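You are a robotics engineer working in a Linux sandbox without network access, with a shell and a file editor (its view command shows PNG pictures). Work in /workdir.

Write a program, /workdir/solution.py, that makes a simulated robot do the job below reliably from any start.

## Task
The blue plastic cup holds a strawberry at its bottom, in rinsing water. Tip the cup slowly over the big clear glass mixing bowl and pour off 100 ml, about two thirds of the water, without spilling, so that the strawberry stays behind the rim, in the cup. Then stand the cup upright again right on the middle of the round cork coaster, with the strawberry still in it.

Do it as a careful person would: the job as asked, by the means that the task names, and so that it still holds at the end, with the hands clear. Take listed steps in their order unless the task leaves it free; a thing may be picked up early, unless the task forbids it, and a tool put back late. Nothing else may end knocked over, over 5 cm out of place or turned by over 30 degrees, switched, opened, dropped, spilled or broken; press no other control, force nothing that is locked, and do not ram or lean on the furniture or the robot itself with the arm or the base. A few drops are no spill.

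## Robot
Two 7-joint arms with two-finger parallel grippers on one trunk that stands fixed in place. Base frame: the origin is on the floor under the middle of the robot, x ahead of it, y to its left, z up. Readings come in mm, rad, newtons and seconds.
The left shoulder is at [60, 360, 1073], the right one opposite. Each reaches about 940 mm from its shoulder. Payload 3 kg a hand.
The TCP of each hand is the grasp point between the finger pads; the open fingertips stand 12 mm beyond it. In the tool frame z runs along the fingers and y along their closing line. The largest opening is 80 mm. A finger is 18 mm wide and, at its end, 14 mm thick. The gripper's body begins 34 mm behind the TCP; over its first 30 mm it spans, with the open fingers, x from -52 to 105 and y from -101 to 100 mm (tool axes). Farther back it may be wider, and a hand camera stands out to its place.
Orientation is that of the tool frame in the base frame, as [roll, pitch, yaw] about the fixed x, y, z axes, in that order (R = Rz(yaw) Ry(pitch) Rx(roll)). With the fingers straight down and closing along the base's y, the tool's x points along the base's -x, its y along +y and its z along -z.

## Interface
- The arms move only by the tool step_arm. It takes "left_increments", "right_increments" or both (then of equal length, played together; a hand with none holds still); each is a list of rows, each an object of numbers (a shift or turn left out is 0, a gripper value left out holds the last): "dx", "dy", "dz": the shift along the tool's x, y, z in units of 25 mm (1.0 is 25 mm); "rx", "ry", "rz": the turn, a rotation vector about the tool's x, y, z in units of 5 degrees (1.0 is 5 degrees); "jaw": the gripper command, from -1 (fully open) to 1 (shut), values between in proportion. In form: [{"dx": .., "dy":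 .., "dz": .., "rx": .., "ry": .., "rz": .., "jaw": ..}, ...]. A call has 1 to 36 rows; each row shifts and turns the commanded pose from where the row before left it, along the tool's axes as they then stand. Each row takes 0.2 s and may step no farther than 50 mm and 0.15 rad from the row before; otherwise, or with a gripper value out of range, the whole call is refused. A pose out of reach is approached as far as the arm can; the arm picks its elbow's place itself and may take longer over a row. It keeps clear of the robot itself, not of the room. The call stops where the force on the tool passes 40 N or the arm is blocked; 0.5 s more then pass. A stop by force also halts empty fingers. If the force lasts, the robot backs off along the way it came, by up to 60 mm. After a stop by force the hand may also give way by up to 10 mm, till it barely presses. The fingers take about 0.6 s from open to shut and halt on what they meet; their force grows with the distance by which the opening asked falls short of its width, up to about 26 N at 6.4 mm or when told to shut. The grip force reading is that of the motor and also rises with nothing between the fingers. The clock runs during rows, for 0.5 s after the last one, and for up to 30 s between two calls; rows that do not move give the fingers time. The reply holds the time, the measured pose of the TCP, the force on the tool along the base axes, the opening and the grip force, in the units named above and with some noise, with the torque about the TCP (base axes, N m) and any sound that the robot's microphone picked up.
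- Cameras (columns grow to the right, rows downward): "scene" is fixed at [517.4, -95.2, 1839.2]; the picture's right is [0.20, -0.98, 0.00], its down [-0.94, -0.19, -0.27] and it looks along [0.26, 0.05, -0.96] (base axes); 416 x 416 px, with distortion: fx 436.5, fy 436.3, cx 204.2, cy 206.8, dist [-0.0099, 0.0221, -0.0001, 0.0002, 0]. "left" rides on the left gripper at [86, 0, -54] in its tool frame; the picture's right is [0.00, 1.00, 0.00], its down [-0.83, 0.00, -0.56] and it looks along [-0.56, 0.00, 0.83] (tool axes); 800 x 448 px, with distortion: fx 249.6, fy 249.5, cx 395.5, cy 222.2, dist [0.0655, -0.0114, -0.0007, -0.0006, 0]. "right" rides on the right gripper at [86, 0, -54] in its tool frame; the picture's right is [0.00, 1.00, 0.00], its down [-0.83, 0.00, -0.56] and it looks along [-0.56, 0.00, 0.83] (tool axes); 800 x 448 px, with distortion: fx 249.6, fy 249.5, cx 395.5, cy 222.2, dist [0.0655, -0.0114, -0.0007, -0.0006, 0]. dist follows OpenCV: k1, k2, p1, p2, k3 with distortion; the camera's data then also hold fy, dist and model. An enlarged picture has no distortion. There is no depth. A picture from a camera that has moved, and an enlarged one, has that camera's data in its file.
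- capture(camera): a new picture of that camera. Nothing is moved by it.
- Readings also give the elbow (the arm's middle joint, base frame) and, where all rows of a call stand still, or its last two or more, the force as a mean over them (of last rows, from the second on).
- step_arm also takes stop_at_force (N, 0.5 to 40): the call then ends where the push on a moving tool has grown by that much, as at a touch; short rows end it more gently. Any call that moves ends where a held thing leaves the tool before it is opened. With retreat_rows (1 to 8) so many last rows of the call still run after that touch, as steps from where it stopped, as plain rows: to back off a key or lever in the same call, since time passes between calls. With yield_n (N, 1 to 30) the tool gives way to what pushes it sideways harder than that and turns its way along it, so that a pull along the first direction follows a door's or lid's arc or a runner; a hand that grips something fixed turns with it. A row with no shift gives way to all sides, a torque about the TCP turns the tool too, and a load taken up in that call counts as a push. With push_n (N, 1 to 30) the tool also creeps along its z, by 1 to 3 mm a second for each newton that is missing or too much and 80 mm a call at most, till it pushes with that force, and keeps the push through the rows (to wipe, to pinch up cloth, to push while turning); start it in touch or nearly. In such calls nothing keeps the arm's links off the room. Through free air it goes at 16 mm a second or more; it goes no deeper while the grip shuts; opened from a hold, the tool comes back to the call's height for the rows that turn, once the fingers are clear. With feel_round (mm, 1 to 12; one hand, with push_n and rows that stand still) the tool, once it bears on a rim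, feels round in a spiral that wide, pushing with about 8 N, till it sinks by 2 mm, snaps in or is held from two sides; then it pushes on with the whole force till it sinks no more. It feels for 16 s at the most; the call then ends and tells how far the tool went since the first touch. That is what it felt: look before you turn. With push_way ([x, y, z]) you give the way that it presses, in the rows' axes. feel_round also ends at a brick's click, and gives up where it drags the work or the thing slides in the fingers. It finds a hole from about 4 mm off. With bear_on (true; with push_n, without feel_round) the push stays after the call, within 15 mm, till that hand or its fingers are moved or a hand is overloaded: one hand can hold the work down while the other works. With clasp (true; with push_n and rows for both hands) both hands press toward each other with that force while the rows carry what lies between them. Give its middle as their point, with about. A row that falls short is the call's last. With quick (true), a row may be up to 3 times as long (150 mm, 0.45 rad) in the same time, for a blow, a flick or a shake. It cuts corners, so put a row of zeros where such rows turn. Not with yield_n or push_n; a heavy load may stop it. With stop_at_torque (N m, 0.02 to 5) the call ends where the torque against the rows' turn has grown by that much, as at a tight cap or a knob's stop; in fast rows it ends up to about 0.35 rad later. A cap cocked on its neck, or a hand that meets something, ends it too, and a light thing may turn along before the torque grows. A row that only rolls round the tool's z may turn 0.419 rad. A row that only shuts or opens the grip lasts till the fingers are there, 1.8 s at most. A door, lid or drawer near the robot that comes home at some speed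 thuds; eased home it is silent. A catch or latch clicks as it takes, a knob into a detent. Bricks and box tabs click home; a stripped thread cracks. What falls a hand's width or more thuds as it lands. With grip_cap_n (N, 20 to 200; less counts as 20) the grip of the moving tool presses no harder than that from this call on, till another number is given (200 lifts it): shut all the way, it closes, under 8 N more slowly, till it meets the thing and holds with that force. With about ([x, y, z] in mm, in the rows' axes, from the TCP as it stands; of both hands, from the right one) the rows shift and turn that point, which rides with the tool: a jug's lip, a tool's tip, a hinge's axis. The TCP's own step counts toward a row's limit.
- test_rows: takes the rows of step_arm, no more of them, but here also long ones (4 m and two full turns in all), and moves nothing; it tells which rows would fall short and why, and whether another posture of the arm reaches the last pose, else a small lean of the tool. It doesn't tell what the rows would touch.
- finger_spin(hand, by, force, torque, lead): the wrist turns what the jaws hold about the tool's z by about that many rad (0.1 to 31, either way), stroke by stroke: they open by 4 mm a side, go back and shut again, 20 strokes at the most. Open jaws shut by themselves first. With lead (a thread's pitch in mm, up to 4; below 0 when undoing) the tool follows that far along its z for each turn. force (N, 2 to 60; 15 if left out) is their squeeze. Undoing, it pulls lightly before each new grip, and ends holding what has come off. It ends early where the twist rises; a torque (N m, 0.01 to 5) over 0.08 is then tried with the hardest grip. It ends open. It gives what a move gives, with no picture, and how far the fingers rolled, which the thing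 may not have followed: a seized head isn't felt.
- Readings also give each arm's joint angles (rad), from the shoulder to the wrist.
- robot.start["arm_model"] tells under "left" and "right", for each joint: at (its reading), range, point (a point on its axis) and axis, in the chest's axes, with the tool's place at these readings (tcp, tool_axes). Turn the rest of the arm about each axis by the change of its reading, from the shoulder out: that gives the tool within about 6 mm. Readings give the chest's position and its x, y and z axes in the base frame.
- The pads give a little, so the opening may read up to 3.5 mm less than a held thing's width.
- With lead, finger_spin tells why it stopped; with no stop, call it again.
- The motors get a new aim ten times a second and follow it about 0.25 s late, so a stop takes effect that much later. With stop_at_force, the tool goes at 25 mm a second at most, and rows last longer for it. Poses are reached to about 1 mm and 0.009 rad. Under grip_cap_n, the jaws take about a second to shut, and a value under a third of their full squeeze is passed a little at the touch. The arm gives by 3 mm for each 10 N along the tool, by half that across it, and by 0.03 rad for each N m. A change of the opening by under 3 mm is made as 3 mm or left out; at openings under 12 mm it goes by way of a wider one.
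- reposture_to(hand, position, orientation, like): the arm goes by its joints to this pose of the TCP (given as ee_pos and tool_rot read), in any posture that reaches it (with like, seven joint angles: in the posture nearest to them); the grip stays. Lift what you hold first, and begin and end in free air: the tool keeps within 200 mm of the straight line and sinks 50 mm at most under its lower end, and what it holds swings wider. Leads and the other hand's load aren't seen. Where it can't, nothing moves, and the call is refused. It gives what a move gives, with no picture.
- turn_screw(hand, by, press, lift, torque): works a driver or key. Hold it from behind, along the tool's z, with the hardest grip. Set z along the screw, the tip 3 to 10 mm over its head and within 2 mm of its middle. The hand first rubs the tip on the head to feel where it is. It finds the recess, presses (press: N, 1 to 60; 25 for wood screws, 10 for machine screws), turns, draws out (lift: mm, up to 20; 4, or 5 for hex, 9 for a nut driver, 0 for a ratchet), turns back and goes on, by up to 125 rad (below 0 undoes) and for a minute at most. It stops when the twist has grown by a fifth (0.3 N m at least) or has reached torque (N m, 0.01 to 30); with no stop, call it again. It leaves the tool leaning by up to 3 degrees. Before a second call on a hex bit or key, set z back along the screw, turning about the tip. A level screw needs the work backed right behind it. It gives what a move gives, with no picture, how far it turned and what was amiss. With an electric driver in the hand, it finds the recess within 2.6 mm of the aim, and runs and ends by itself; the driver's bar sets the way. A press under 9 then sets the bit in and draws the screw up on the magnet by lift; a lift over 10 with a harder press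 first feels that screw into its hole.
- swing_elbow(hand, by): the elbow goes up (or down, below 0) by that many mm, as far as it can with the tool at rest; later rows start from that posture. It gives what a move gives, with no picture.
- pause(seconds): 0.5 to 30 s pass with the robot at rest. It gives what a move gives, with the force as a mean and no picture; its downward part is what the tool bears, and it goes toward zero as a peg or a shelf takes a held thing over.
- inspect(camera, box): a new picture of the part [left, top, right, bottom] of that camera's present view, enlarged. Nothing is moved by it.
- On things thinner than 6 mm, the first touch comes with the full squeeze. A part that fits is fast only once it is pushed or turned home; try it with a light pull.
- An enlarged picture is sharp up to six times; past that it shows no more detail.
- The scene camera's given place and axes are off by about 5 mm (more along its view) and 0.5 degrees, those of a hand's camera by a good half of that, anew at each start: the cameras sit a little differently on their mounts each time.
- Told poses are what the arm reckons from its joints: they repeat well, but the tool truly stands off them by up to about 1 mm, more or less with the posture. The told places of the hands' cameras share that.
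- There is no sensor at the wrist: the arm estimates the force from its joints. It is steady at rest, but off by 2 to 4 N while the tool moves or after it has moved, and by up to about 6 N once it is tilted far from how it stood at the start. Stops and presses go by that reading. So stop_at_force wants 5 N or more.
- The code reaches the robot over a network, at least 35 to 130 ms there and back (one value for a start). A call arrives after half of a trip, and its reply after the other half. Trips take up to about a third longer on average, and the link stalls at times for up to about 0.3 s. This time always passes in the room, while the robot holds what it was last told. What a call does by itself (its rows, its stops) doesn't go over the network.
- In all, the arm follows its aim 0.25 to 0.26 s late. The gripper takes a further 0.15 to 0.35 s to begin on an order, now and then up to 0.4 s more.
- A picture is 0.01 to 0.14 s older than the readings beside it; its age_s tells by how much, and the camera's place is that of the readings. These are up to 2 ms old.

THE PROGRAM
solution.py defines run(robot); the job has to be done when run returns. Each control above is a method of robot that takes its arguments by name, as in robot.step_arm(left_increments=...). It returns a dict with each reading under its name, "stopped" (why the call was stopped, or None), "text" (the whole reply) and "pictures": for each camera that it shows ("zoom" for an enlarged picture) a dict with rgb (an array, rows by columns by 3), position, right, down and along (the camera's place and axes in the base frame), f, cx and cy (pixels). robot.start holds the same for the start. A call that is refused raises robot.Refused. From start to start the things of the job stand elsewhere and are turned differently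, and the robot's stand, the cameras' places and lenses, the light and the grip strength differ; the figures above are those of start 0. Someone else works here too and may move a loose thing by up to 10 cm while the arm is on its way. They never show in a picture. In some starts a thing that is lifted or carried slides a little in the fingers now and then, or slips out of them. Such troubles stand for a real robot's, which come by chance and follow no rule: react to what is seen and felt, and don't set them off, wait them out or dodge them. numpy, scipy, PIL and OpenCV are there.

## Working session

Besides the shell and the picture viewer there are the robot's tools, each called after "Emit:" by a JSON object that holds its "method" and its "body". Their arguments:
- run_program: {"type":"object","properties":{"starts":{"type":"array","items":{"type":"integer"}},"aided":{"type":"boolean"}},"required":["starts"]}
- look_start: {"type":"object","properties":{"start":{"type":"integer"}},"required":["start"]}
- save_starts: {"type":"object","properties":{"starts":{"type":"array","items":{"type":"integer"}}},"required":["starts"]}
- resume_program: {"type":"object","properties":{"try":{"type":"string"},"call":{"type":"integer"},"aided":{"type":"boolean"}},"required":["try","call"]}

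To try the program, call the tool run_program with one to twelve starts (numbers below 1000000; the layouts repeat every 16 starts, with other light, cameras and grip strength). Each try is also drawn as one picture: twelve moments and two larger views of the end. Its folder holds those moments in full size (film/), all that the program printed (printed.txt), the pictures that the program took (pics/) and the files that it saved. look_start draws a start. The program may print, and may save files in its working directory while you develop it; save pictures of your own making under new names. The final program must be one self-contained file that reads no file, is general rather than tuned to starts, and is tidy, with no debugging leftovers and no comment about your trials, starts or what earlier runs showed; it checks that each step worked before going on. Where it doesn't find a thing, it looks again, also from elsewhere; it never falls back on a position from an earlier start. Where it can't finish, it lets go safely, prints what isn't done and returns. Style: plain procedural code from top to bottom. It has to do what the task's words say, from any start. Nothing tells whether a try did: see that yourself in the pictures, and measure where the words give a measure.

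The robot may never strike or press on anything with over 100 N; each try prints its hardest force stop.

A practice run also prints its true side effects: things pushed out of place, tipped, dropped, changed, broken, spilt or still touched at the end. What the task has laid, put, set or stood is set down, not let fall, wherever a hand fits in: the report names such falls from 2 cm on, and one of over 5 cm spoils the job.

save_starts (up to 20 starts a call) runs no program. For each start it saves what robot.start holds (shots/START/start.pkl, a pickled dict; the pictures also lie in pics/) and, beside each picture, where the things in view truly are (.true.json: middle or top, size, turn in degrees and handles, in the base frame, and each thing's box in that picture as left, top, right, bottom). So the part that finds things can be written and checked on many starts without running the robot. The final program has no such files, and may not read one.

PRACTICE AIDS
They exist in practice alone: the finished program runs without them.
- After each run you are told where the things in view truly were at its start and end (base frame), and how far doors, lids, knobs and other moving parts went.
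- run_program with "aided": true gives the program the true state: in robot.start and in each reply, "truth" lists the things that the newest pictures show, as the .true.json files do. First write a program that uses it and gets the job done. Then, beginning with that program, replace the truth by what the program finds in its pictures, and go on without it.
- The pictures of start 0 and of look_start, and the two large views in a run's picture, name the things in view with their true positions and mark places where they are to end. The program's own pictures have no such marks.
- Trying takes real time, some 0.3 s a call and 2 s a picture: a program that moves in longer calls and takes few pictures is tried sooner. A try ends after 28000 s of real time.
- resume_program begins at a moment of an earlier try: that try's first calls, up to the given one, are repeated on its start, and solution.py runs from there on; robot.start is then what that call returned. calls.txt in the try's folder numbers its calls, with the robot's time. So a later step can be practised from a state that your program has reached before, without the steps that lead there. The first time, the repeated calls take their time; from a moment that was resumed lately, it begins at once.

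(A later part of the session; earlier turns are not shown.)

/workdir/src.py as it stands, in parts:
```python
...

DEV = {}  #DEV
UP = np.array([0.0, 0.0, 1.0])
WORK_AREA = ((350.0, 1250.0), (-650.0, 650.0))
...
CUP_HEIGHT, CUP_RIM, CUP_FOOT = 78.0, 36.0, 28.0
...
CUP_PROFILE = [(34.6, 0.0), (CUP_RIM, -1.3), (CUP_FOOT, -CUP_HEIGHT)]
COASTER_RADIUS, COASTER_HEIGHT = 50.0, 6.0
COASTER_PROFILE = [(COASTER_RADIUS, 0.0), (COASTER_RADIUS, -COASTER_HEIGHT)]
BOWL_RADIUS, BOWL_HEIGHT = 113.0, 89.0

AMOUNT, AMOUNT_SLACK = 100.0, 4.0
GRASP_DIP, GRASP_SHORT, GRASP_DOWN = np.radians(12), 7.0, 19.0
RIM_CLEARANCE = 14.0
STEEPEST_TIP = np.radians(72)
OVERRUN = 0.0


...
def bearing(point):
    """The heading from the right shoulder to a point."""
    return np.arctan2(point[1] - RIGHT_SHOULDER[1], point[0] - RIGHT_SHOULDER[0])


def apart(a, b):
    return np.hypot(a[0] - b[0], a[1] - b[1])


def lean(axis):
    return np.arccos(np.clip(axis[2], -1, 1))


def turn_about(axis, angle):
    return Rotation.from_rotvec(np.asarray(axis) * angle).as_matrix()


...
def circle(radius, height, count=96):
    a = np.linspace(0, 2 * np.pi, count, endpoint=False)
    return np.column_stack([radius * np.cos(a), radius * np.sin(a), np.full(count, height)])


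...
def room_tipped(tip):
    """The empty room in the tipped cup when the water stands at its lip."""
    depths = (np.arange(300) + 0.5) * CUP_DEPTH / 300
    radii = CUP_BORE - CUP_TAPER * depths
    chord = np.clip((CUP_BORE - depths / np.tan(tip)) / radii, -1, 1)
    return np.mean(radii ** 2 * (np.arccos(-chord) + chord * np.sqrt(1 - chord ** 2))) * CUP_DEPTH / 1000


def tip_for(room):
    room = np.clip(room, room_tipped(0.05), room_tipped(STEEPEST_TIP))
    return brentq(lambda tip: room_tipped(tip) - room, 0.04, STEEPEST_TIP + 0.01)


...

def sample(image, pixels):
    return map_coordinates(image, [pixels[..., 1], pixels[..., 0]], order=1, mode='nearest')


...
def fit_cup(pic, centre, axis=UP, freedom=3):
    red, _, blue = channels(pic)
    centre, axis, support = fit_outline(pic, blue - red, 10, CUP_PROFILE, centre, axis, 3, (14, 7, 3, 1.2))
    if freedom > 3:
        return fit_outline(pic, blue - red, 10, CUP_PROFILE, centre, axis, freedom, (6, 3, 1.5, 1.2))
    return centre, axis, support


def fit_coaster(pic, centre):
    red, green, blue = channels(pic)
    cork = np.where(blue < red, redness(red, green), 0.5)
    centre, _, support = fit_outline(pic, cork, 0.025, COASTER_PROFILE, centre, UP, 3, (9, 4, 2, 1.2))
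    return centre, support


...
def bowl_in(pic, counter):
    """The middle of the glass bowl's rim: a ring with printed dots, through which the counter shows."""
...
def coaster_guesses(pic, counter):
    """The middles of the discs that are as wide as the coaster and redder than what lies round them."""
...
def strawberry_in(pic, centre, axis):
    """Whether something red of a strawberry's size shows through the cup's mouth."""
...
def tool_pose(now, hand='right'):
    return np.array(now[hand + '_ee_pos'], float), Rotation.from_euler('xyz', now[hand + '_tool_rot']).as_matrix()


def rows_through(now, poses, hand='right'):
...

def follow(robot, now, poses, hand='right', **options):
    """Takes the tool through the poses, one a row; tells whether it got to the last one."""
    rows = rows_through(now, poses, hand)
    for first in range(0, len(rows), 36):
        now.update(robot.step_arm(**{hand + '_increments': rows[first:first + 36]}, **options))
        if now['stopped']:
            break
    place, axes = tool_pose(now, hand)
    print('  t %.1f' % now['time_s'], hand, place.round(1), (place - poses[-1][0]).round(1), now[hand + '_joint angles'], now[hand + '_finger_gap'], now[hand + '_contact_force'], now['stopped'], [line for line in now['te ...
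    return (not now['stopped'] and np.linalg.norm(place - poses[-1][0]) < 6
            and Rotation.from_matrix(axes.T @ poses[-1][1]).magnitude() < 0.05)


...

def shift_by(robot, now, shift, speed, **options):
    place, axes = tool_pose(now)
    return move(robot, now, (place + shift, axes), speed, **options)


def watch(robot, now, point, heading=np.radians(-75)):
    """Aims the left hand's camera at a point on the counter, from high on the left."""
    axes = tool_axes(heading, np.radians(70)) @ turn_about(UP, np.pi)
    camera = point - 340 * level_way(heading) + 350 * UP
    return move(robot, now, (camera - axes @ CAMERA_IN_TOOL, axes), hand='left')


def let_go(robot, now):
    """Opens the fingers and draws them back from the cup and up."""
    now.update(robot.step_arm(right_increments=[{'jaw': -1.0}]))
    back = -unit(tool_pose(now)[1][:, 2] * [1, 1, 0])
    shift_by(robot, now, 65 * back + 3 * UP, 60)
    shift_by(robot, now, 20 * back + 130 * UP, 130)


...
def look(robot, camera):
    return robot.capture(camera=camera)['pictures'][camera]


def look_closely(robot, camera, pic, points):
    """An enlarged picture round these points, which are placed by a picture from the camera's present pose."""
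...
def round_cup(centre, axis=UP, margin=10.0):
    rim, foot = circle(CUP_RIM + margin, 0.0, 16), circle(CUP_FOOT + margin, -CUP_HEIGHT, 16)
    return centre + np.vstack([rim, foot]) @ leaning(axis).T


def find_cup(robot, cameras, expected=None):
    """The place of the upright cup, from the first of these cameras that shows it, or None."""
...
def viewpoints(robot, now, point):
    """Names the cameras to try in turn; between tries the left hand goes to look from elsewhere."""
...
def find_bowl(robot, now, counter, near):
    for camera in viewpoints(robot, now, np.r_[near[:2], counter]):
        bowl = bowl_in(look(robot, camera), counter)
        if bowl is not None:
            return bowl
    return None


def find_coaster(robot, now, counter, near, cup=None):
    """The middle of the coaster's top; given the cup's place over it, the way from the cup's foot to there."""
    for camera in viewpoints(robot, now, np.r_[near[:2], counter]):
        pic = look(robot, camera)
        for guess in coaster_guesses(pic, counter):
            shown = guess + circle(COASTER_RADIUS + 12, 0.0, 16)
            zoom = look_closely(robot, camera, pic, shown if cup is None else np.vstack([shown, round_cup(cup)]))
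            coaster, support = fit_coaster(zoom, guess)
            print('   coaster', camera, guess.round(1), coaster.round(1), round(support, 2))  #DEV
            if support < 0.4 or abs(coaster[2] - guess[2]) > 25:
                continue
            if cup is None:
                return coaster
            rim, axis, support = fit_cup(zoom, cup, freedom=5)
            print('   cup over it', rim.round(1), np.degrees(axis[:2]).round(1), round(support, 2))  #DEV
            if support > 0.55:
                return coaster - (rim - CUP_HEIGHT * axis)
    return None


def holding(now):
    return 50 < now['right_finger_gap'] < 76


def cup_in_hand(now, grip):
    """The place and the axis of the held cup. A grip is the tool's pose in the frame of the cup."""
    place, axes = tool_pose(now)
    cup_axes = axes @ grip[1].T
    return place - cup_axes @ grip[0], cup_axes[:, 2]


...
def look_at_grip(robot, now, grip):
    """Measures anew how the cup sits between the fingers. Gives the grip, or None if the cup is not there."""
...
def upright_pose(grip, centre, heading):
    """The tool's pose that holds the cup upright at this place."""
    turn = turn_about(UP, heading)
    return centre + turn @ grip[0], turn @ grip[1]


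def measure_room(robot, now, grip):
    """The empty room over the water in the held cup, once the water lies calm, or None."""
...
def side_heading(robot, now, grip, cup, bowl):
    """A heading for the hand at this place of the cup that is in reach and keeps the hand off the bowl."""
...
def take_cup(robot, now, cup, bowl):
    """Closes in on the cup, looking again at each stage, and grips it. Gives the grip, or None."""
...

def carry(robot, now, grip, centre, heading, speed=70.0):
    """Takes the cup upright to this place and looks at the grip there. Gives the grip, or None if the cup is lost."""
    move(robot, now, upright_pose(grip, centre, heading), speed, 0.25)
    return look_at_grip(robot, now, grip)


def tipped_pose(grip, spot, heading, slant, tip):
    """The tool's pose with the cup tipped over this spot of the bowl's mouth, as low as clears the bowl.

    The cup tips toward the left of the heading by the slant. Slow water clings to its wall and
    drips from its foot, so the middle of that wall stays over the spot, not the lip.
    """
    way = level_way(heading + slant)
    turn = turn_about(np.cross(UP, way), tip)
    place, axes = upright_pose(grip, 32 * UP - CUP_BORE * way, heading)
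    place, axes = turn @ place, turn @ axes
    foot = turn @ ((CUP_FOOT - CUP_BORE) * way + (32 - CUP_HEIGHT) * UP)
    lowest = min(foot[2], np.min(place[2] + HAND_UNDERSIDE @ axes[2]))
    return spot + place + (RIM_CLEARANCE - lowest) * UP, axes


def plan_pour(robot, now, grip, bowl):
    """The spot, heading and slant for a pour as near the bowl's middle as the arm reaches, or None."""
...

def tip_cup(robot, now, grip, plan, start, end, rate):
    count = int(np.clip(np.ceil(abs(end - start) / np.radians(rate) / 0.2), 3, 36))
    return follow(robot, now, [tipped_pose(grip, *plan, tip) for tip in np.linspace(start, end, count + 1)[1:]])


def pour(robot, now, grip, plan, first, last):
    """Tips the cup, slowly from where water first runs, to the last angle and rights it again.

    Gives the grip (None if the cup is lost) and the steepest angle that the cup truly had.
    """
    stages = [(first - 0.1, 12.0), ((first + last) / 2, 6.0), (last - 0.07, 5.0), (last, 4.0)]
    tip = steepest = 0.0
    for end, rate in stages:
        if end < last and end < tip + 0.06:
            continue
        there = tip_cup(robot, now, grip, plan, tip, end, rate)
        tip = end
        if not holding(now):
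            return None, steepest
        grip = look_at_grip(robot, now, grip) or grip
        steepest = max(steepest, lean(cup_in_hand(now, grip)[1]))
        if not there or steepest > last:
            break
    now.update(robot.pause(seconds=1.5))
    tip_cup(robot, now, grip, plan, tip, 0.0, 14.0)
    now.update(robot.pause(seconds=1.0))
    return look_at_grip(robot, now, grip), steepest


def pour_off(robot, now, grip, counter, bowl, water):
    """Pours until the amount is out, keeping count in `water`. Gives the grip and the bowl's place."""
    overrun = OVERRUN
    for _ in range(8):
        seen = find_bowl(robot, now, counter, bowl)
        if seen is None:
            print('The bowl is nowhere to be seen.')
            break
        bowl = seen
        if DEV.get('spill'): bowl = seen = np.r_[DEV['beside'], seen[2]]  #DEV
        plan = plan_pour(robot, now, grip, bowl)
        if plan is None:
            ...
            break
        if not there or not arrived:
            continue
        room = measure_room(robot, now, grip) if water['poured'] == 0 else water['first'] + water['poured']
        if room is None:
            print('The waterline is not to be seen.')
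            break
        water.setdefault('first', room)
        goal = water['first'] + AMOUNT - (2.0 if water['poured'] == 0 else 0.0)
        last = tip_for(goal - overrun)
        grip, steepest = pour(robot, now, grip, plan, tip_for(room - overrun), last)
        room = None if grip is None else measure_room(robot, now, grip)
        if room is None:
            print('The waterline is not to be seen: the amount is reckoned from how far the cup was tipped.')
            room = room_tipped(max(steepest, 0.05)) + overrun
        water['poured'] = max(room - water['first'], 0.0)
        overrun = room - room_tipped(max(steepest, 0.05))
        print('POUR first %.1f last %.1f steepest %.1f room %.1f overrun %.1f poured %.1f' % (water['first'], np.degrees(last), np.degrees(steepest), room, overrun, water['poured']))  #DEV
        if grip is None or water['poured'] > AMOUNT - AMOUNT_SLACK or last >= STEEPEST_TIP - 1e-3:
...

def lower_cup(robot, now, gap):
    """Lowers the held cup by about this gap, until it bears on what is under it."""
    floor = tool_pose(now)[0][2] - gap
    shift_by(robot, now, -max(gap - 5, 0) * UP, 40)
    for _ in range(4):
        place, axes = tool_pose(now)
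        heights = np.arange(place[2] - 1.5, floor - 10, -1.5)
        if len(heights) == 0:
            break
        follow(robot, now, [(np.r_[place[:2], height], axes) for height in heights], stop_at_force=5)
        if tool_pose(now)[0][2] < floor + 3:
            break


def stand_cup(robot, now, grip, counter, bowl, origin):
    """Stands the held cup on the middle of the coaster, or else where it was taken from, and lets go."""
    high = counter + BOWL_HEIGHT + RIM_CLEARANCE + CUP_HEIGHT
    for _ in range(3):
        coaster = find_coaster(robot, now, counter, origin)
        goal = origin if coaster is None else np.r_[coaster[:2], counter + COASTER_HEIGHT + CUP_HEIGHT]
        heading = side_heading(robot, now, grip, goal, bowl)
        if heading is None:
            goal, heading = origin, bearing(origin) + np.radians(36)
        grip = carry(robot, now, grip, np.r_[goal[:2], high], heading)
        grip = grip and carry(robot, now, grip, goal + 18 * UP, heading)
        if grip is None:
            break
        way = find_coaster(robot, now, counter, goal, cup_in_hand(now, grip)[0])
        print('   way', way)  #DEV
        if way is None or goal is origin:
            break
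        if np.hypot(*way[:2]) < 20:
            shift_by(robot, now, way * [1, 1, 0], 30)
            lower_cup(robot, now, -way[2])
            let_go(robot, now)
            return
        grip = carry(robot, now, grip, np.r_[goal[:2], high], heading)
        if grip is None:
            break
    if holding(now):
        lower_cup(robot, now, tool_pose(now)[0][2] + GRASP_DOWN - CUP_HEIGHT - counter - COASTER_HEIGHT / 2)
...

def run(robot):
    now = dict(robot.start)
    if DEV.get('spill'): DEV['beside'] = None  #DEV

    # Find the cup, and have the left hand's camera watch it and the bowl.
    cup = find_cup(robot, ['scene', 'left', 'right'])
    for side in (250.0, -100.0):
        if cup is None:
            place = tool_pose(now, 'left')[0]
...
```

View /workdir/m.png

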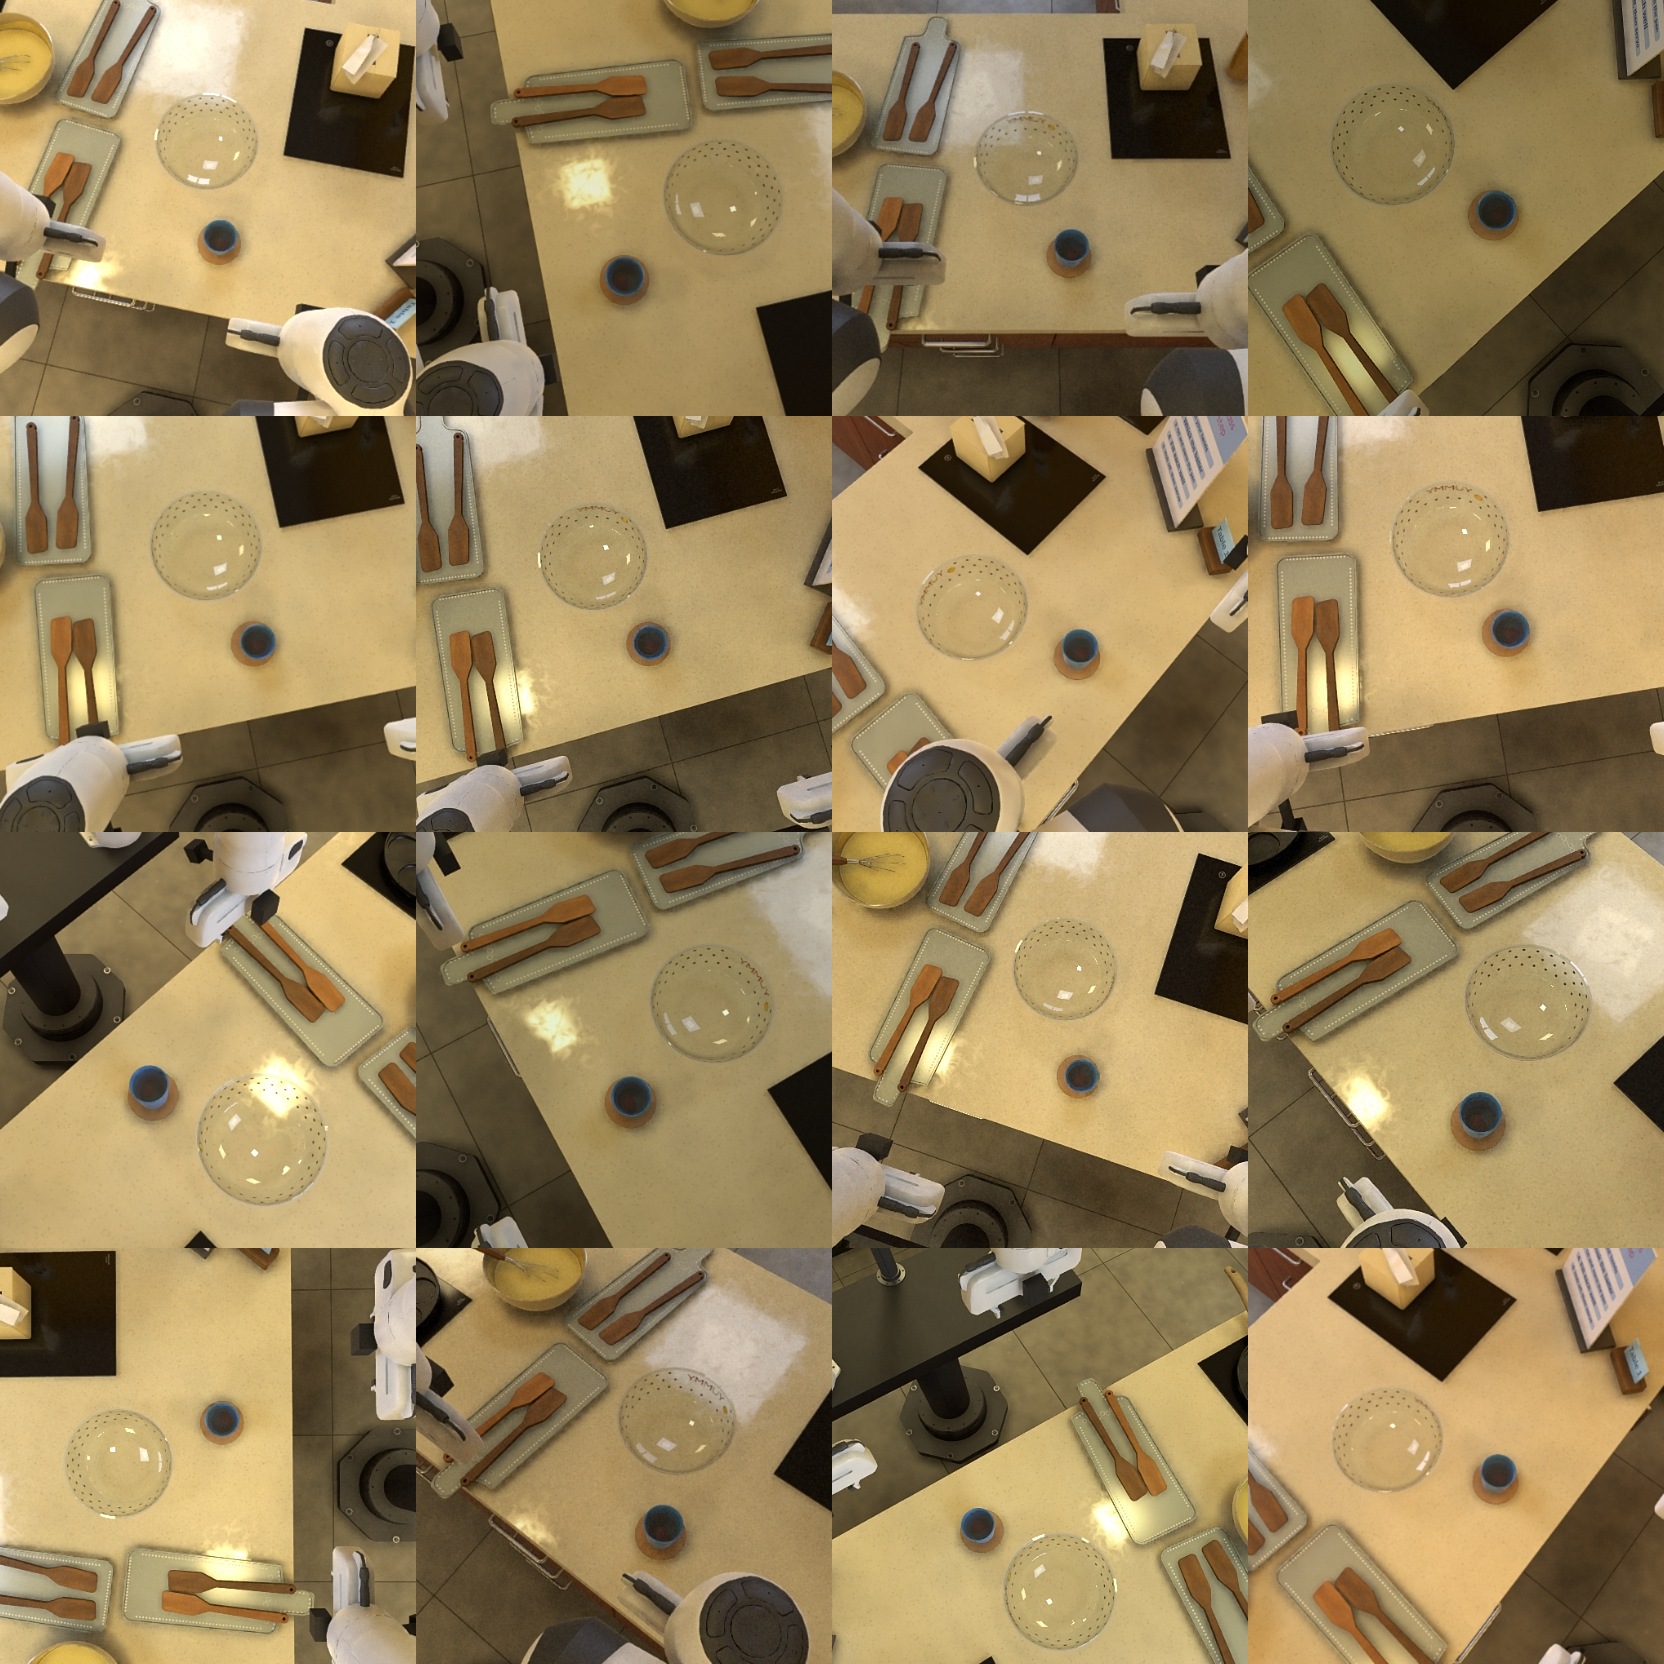

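```bash
cd /workdir && cp src.py src_v1.py && python3 - <<'EOF'
s=open('src.py').read()
def rep(a,b):
    global s
    assert s.count(a)==1,(s.count(a),a)
    s=s.replace(a,b)
def between(a,b,new):
    global s
    i=s.index(a); j=s.index(b,i)
    s=s[:i]+new+s[j:]
rep("COASTER_RADIUS, COASTER_HEIGHT = 50.0, 6.0","COASTER_RADIUS, COASTER_HEIGHT = 49.0, 6.0")
rep("AMOUNT, AMOUNT_SLACK = 100.0, 4.0","AMOUNT, AMOUNT_SLACK = 100.0, 4.0")
rep("OVERRUN = 0.0\n","HOVER = 16.0\n")

between("def follow(","def shift_by(",'''def blend(start, end, shares):
    turn = Rotation.from_matrix(start[1].T @ end[1]).as_rotvec()
    return [(start[0] + share * (end[0] - start[0]), start[1] @ turn_about(turn, share)) for share in shares]


def pose_gap(a, b):
    """The distance and the angle between two poses."""
    return np.linalg.norm(a[0] - b[0]), Rotation.from_matrix(a[1].T @ b[1]).magnitude()


def follow(robot, now, poses, hand='right', **options):
    """Takes the tool through the poses, one a row where the step allows; tells whether it got to the last one."""
    steps = []
    for start, end in zip([tool_pose(now, hand)] + poses, poses):
        distance, angle = pose_gap(start, end)
        count = 1 + int(max(distance / 49, angle / 0.145))
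        steps += blend(start, end, np.arange(1, count + 1) / count)
    rows = rows_through(now, steps, hand)
    for first in range(0, len(rows), 36):
        now.update(robot.step_arm(**{hand + '_increments': rows[first:first + 36]}, **options))
        if now['stopped']:
            break
    distance, angle = pose_gap(tool_pose(now, hand), poses[-1])
    place = tool_pose(now, hand)[0]; print('  t %.1f' % now['time_s'], hand, place.round(1), (place - poses[-1][0]).round(1), now[hand + '_joint angles'], now[hand + '_finger_gap'], now[hand + '_contact_force'], now['stopped'], [line for line in now['text'].splitlines() if 'sound' in line or 'hear' in line])  #DEV
    return not now['stopped'] and distance < 6 and angle < 0.05


def move(robot, now, pose, speed=150.0, spin=0.45, hand='right', **options):
    """A straight move that starts and ends gently, at this mean speed (mm/s) and spin (rad/s) at most."""
    distance, angle = pose_gap(tool_pose(now, hand), pose)
    count = int(np.ceil(max(distance / speed, angle / spin, 0.5) / 0.2))
    shares = (1 - np.cos(np.pi * np.arange(1, count + 1) / count)) / 2
    return follow(robot, now, blend(tool_pose(now, hand), pose, shares), hand, **options)


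''')

between("def find_coaster(","def holding(",'''def find_coaster(robot, now, counter, near, cup=None):
    """The middle of the coaster's top; given the place of the cup over it, the way from the cup's foot to there."""
    for camera in viewpoints(robot, now, np.r_[near[:2], counter]):
        pic = look(robot, camera)
        for guess in coaster_guesses(pic, counter):
            shown = guess + circle(COASTER_RADIUS + 12, 0.0, 16)
            zoom = look_closely(robot, camera, pic, shown if cup is None else np.vstack([shown, round_cup(cup)]))
            coaster, support = fit_coaster(zoom, guess)
            print('   coaster', camera, guess.round(1), coaster.round(1), round(support, 2))  #DEV
            if support < 0.4 or abs(coaster[2] - guess[2]) > 25:
                continue
            sight = (coaster - zoom['position']) / (coaster - zoom['position'])[2]
            if cup is None:
                return coaster + sight * (guess[2] - coaster[2])
            rim, _, support = fit_cup(zoom, cup)
            print('   cup over it', rim.round(1), round(support, 2))  #DEV
            if support > 0.55:
                foot = rim - CUP_HEIGHT * UP
                top = foot[2] if abs(foot[2] - coaster[2]) < 3 else guess[2]
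                return coaster + sight * (top - coaster[2]) - foot
    return None


''')

between("def tip_cup(","def pour(",'''def tip_cup(robot, now, grip, plan, start, end, rate):
    """Tips the cup evenly from one angle to another, at this rate (degrees a second)."""
    count = int(np.clip(np.ceil(abs(end - start) / np.radians(rate) / 0.2), 3, 36))
    poses = [tipped_pose(grip, *plan, tip) for tip in np.linspace(start, end, count + 1)]
    distance, angle = pose_gap(tool_pose(now), poses[0])
    if distance > 4 or angle > 0.035:
        move(robot, now, poses[0], 30, 0.1)
    return follow(robot, now, poses[1:])


''')
rep("    overrun = OVERRUN\n","    overrun = 0.0\n")
rep("""        goal = water['first'] + AMOUNT - (2.0 if water['poured'] == 0 else 0.0)
        last = tip_for(goal - overrun)
""","""        last = tip_for(water['first'] + AMOUNT - overrun - (0.0 if water['poured'] == 0 else 2.5))
""")

between("def lower_cup(","def run(",'''def lower_cup(robot, now, gap):
    """Lowers the held cup by about this gap, feeling its way, until it bears on what is under it."""
    floor = tool_pose(now)[0][2] - gap
    if gap > HOVER + 5:
        shift_by(robot, now, (HOVER - gap) * UP, 40)
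    for _ in range(4):
        place, axes = tool_pose(now)
        heights = np.arange(place[2] - 1.5, min(floor, place[2]) - 14, -1.5)
        follow(robot, now, [(np.r_[place[:2], height], axes) for height in heights], stop_at_force=5)
        reached = tool_pose(now)[0][2]
        if now['stopped'] and (reached < floor + 2 or reached > place[2] - 1):
            break


def stand_cup(robot, now, grip, counter, bowl, origin):
    """Stands the held cup on the middle of the coaster, or else where it was taken from, and lets go."""
    high = counter + BOWL_HEIGHT + RIM_CLEARANCE + CUP_HEIGHT
    standing = counter + COASTER_HEIGHT + CUP_HEIGHT
    coaster = find_coaster(robot, now, counter, origin)
    goal = origin if coaster is None else np.r_[coaster[:2], standing]
    for _ in range(3):
        seen = bowl_in(look(robot, 'left'), counter)
        bowl = bowl if seen is None else seen
        heading = side_heading(robot, now, grip, goal, bowl)
        if heading is None:
            goal, heading = origin, bearing(origin) + np.radians(36)
        for height in (high, goal[2] + HOVER):
            grip = carry(robot, now, grip, np.r_[goal[:2], height], heading) or grip
            if not holding(now):
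                return let_go(robot, now)
        way = None if goal is origin else find_coaster(robot, now, counter, goal, cup_in_hand(now, grip)[0])
        print('   way', way)  #DEV
        if way is None or np.hypot(*way[:2]) < 20:
            break
        goal = goal + way * [1, 1, 0]
        shift_by(robot, now, (high - goal[2] - HOVER) * UP, 70)

    for _ in range(3):
        if way is not None and np.hypot(*way[:2]) < 20:
            shift_by(robot, now, way * [1, 1, 0], 30)
        lower_cup(robot, now, cup_in_hand(now, grip)[0][2] - standing if way is None else -way[2])
        if way is None:
            break
        way = find_coaster(robot, now, counter, goal, cup_in_hand(now, grip)[0])
        print('   way down', way)  #DEV
        if way is None or not 2.5 < np.hypot(*way[:2]) < 20:
            break
        shift_by(robot, now, 8 * UP, 30)
        way = way - 8 * UP
    let_go(robot, now)


''')
open('src.py','w').write(s)
EOF
grep -n "def stand_cup" -A45 src.py | tail -20
```

```text
737-        lower_cup(robot, now, cup_in_hand(now, grip)[0][2] - standing if way is None else -way[2])
738-        if way is None:
739-            break
740-        way = find_coaster(robot, now, counter, goal, cup_in_hand(now, grip)[0])
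741-        print('   way down', way)  #DEV
742-        if way is None or not 2.5 < np.hypot(*way[:2]) < 20:
743-            break
744-        shift_by(robot, now, 8 * UP, 30)
745-        way = way - 8 * UP
746-    let_go(robot, now)
747-
748-
749-def run(robot):
750-    now = dict(robot.start)
751-    if DEV.get('spill'): DEV['beside'] = None  #DEV
752-
753-    # Find the cup, and have the left hand's camera watch it and the bowl.
754-    cup = find_cup(robot, ['scene', 'left', 'right'])
755-    for side in (250.0, -100.0):
756-        if cup is None:
```

```bash
cd /workdir && python3 - <<'EOF'
s=open('src.py').read()
def rep(a,b):
    global s
    assert s.count(a)==1,(s.count(a),a)
    s=s.replace(a,b)
def between(a,b,new):
    global s
    i=s.index(a); j=s.index(b,i) if b else len(s)
    s=s[:i]+new+s[j:]

between("def find_coaster(","def holding(",'''def find_coaster(robot, now, counter, near, cup=None, standing=False):
    """The middle of the coaster's top; given the place of the cup over it, the way from the cup's foot to there."""
    for camera in viewpoints(robot, now, np.r_[near[:2], counter]):
        pic = look(robot, camera)
        for guess in coaster_guesses(pic, counter):
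            shown = guess + circle(COASTER_RADIUS + 12, 0.0, 16)
            zoom = look_closely(robot, camera, pic, shown if cup is None else np.vstack([shown, round_cup(cup)]))
            coaster, support = fit_coaster(zoom, guess)
            print('   coaster', camera, guess.round(1), coaster.round(1), round(support, 2))  #DEV
            if support < 0.4 or abs(coaster[2] - guess[2]) > 25:
                continue
            if cup is None:
                return at_height(zoom, coaster, guess[2])
            rim, _, support = fit_cup(zoom, cup)
            print('   cup over it', rim.round(1), round(support, 2))  #DEV
            if support > 0.55:
                foot = rim - CUP_HEIGHT * UP
                return at_height(zoom, coaster, foot[2] if standing else guess[2]) - foot
    return None


''')
rep('''def sample(image''','''def at_height(pic, point, height):
    """Where the camera's line of sight through the point meets this height."""
    sight = point - pic['position']
    return point + sight * (height - point[2]) / sight[2]


def sample(image''')

between("def carry(","def tipped_pose(",'''def carry(robot, now, grip, centre, heading, speed=70.0):
    """Takes the cup upright to this place, and makes up for any slide in the fingers. Gives the grip."""
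    for _ in range(2):
        pose = upright_pose(grip, centre, heading)
        if holding(now):
            move(robot, now, pose, speed, 0.25)
            grip = look_at_grip(robot, now, grip) or grip
        distance, angle = pose_gap(pose, upright_pose(grip, centre, heading))
        if distance < 3 and angle < 0.035:
            break
    return grip


''')

between("def pour(","def lower_cup(",'''def pour(robot, now, grip, bowl, plan, first, last):
    """Tips the cup, slowly from where water first runs, to the last angle and rights it again.

    It breaks off if the bowl is moved. Gives the grip and the steepest angle that the cup truly had.
    """
    stages = [(first - 0.1, 12.0), ((first + last) / 2, 6.0), (last - 0.07, 5.0), (last, 4.0)]
    tip = steepest = 0.0
    for end, rate in stages:
        if end < last and end < tip + 0.06:
            continue
        there = tip_cup(robot, now, grip, plan, tip, end, rate)
        tip = end
        if not holding(now):
            return grip, steepest
        grip = look_at_grip(robot, now, grip) or grip
        steepest = max(steepest, lean(cup_in_hand(now, grip)[1]))
        seen = bowl_in(look(robot, 'left'), bowl[2] - BOWL_HEIGHT)
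        if not there or (seen is not None and apart(seen, bowl) > 20):
            break
        if end == last or steepest > last:
            now.update(robot.pause(seconds=1.0))
            break
    tip_cup(robot, now, grip, plan, tip, 0.0, 14.0)
    now.update(robot.pause(seconds=1.0))
    return look_at_grip(robot, now, grip) or grip, steepest


def pour_off(robot, now, grip, counter, bowl, water):
    """Pours until the amount is out, keeping count in `water`. Gives the grip and the bowl's place."""
    overrun = 0.0
    for _ in range(10):
        seen = find_bowl(robot, now, counter, bowl)
        if seen is None:
            print('The bowl is nowhere to be seen.')
            break
        bowl = seen
        plan = plan_pour(robot, now, grip, bowl)
        if plan is None:
            print('The bowl is out of reach.')
            break
        pose = tipped_pose(grip, *plan, 0.0)
        arrived = pose_gap(pose, tool_pose(now))[0] < 10
        there = move(robot, now, pose, 70, 0.25)
        grip = look_at_grip(robot, now, grip) or grip
        if not holding(now):
            break
        if not there or not arrived:
            continue

        if water['first room'] is None:
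            water['first room'] = measure_room(robot, now, grip)
            if water['first room'] is None:
                print('The waterline is not to be seen.')
                break
        room = water['first room'] + water['poured']
        last = tip_for(water['first room'] + AMOUNT - overrun - (TOP_UP_LEAD if water['poured'] > 0 else 0.0))
        grip, steepest = pour(robot, now, grip, bowl, plan, tip_for(room - overrun), last)

        expected = room_tipped(max(steepest, 0.05))
        measured = measure_room(robot, now, grip) if holding(now) else None
        if measured is None:
            print('The waterline is not to be seen: the amount is reckoned from how far the cup was tipped.')
        room = max(room, expected + overrun if measured is None else measured)
        water['poured'] = room - water['first room']
        overrun = np.clip(room - expected, -15.0, 2.0)
        print('POUR first %.1f last %.1f steepest %.1f room %.1f overrun %.1f poured %.1f' % (water['first room'], np.degrees(last), np.degrees(steepest), room, room - expected, water['poured']))  #DEV
        if not holding(now) or water['poured'] > AMOUNT - AMOUNT_SLACK or steepest > STEEPEST_TIP - 0.03:
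            break
    return grip, bowl


''')
rep("AMOUNT, AMOUNT_SLACK = 100.0, 4.0","AMOUNT, AMOUNT_SLACK, TOP_UP_LEAD = 100.0, 4.0, 2.5")

between("def lower_cup(",None,'''def lower_cup(robot, now, gap):
    """Lowers the held cup by about this gap, feeling its way, until it bears on what is under it."""
    floor = tool_pose(now)[0][2] - gap
    for _ in range(4):
        place, axes = tool_pose(now)
        heights = np.arange(place[2] - 1.5, min(floor, place[2]) - 14, -1.5)
        follow(robot, now, [(np.r_[place[:2], height], axes) for height in heights], stop_at_force=5)
        reached = tool_pose(now)[0][2]
        if not holding(now) or (now['stopped'] and (reached < floor + 2 or reached > place[2] - 1)):
            break


def stand_cup(robot, now, grip, counter, bowl, origin):
    """Stands the held cup on the middle of the coaster, or else where it was taken from."""
    high = counter + BOWL_HEIGHT + RIM_CLEARANCE + CUP_HEIGHT
    for attempt in range(3):
        if attempt:
            shift_by(robot, now, (high - cup_in_hand(now, grip)[0][2]) * UP, 70)
        seen = bowl_in(look(robot, 'left'), counter)
        bowl = bowl if seen is None else seen
        coaster = find_coaster(robot, now, counter, origin)
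        goal = origin if coaster is None else coaster + CUP_HEIGHT * UP
        heading = side_heading(robot, now, grip, goal, bowl)
        if heading is None:
            coaster, goal, heading = None, origin, bearing(origin) + np.radians(36)
        grip = carry(robot, now, grip, np.r_[goal[:2], high], heading)
        grip = carry(robot, now, grip, goal + HOVER * UP, heading)
        if not holding(now):
            return
        way = None if coaster is None else find_coaster(robot, now, counter, goal, cup_in_hand(now, grip)[0])
        print('   way', way)  #DEV
        if way is None or np.hypot(*way[:2]) < 20:
            break
    if way is None or np.hypot(*way[:2]) >= 20:
        lower_cup(robot, now, HOVER + COASTER_HEIGHT)
        return

    for attempt in range(3):
        if attempt:
            shift_by(robot, now, 8 * UP, 30)
        shift_by(robot, now, way * [1, 1, 0], 30)
        lower_cup(robot, now, 8 if attempt else -way[2])
        way = find_coaster(robot, now, counter, goal, cup_in_hand(now, grip)[0], standing=True)
        print('   way down', way)  #DEV
        if way is None or not 2.5 < np.hypot(*way[:2]) < 20 or not holding(now):
            break


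def run(robot):
    now = dict(robot.start)

    # Find the cup, and have the left hand's camera watch it and the bowl.
    cup = find_cup(robot, ['scene', 'left', 'right'])
    for side in (100.0, -250.0):
        if cup is None:
            watch(robot, now, np.array([750.0, side, robot.start['left_ee_pos'][2] - 320]))
            cup = find_cup(robot, ['left', 'scene'])
    if cup is None:
        print('Not done: the cup is nowhere to be seen, so nothing was poured.')
        return
    counter = cup[2] - CUP_HEIGHT - COASTER_HEIGHT
    bowl = bowl_in(look(robot, 'scene'), counter)
    watch(robot, now, np.r_[cup[:2] if bowl is None else (cup[:2] + bowl[:2]) / 2, counter])
    seen = find_cup(robot, ['left'], cup)
    if seen is not None:
        cup, counter = seen, seen[2] - CUP_HEIGHT - COASTER_HEIGHT

    water = {'first room': None, 'poured': 0.0}
    pouring_over, centred, strawberry = False, False, False
    for _ in range(8):
        # Grip the cup from the side and lift it over the height of the bowl.
        bowl = find_bowl(robot, now, counter, cup if bowl is None else bowl)
        if bowl is None:
            print('The bowl is nowhere to be seen.')
            break
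        grip = take_cup(robot, now, cup, bowl)
        if grip is not None:
            cup = cup_in_hand(now, grip)[0]
            heading = np.arctan2(*tool_pose(now)[1][1::-1, 2])
            high = counter + BOWL_HEIGHT + RIM_CLEARANCE + CUP_HEIGHT
            grip = carry(robot, now, grip, np.r_[cup[:2], high], heading, 50)

            # Pour, see that the strawberry has stayed behind, and stand the cup on the coaster.
            if holding(now) and not pouring_over:
                grip, bowl = pour_off(robot, now, grip, counter, bowl, water)
                pouring_over = holding(now) or water['poured'] > AMOUNT - AMOUNT_SLACK
            if holding(now):
                strawberry = strawberry_in(look(robot, 'right'), *cup_in_hand(now, grip))
                stand_cup(robot, now, grip, counter, bowl, cup)
            let_go(robot, now)

        # See where the cup stands now, and go round again if the job asks for it.
        for camera in viewpoints(robot, now, np.r_[cup[:2], counter]):
            seen = find_cup(robot, [camera], cup)
            if seen is not None:
                break
        if seen is None:
            print('The cup is not to be seen standing upright.')
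            break
        cup = seen
        if pouring_over:
            way = find_coaster(robot, now, counter, cup, cup, standing=True)
            print('   final way', way)  #DEV
            centred = way is not None and np.hypot(*way[:2]) < 4.5
            if centred or way is None:
                break

    print('Poured %.0f ml.' % water['poured'])
    if abs(water['poured'] - AMOUNT) > 10:
        print('Not done: that is not the %.0f ml asked for.' % AMOUNT)
    if not strawberry:
        print('Not done: the strawberry was not seen in the cup after pouring.')
    if not centred:
        print('Not done: the cup was not seen standing on the middle of the coaster.')
''')
rep("DEV = {}  #DEV\n","")
open('src.py','w').write(s)
EOF
cat > build.py <<'EOF'
import sys
s=open('/workdir/src.py').read()
if sys.argv[1]=='final':
    s=''.join(l for l in s.splitlines(True) if not l.rstrip().endswith('#DEV'))
open('/workdir/solution.py','w').write(s)
EOF
python3 build.py dev && python3 -c "import solution" && python3 -m pyflakes solution.py 2>/dev/null
```

```text
(no output)
```

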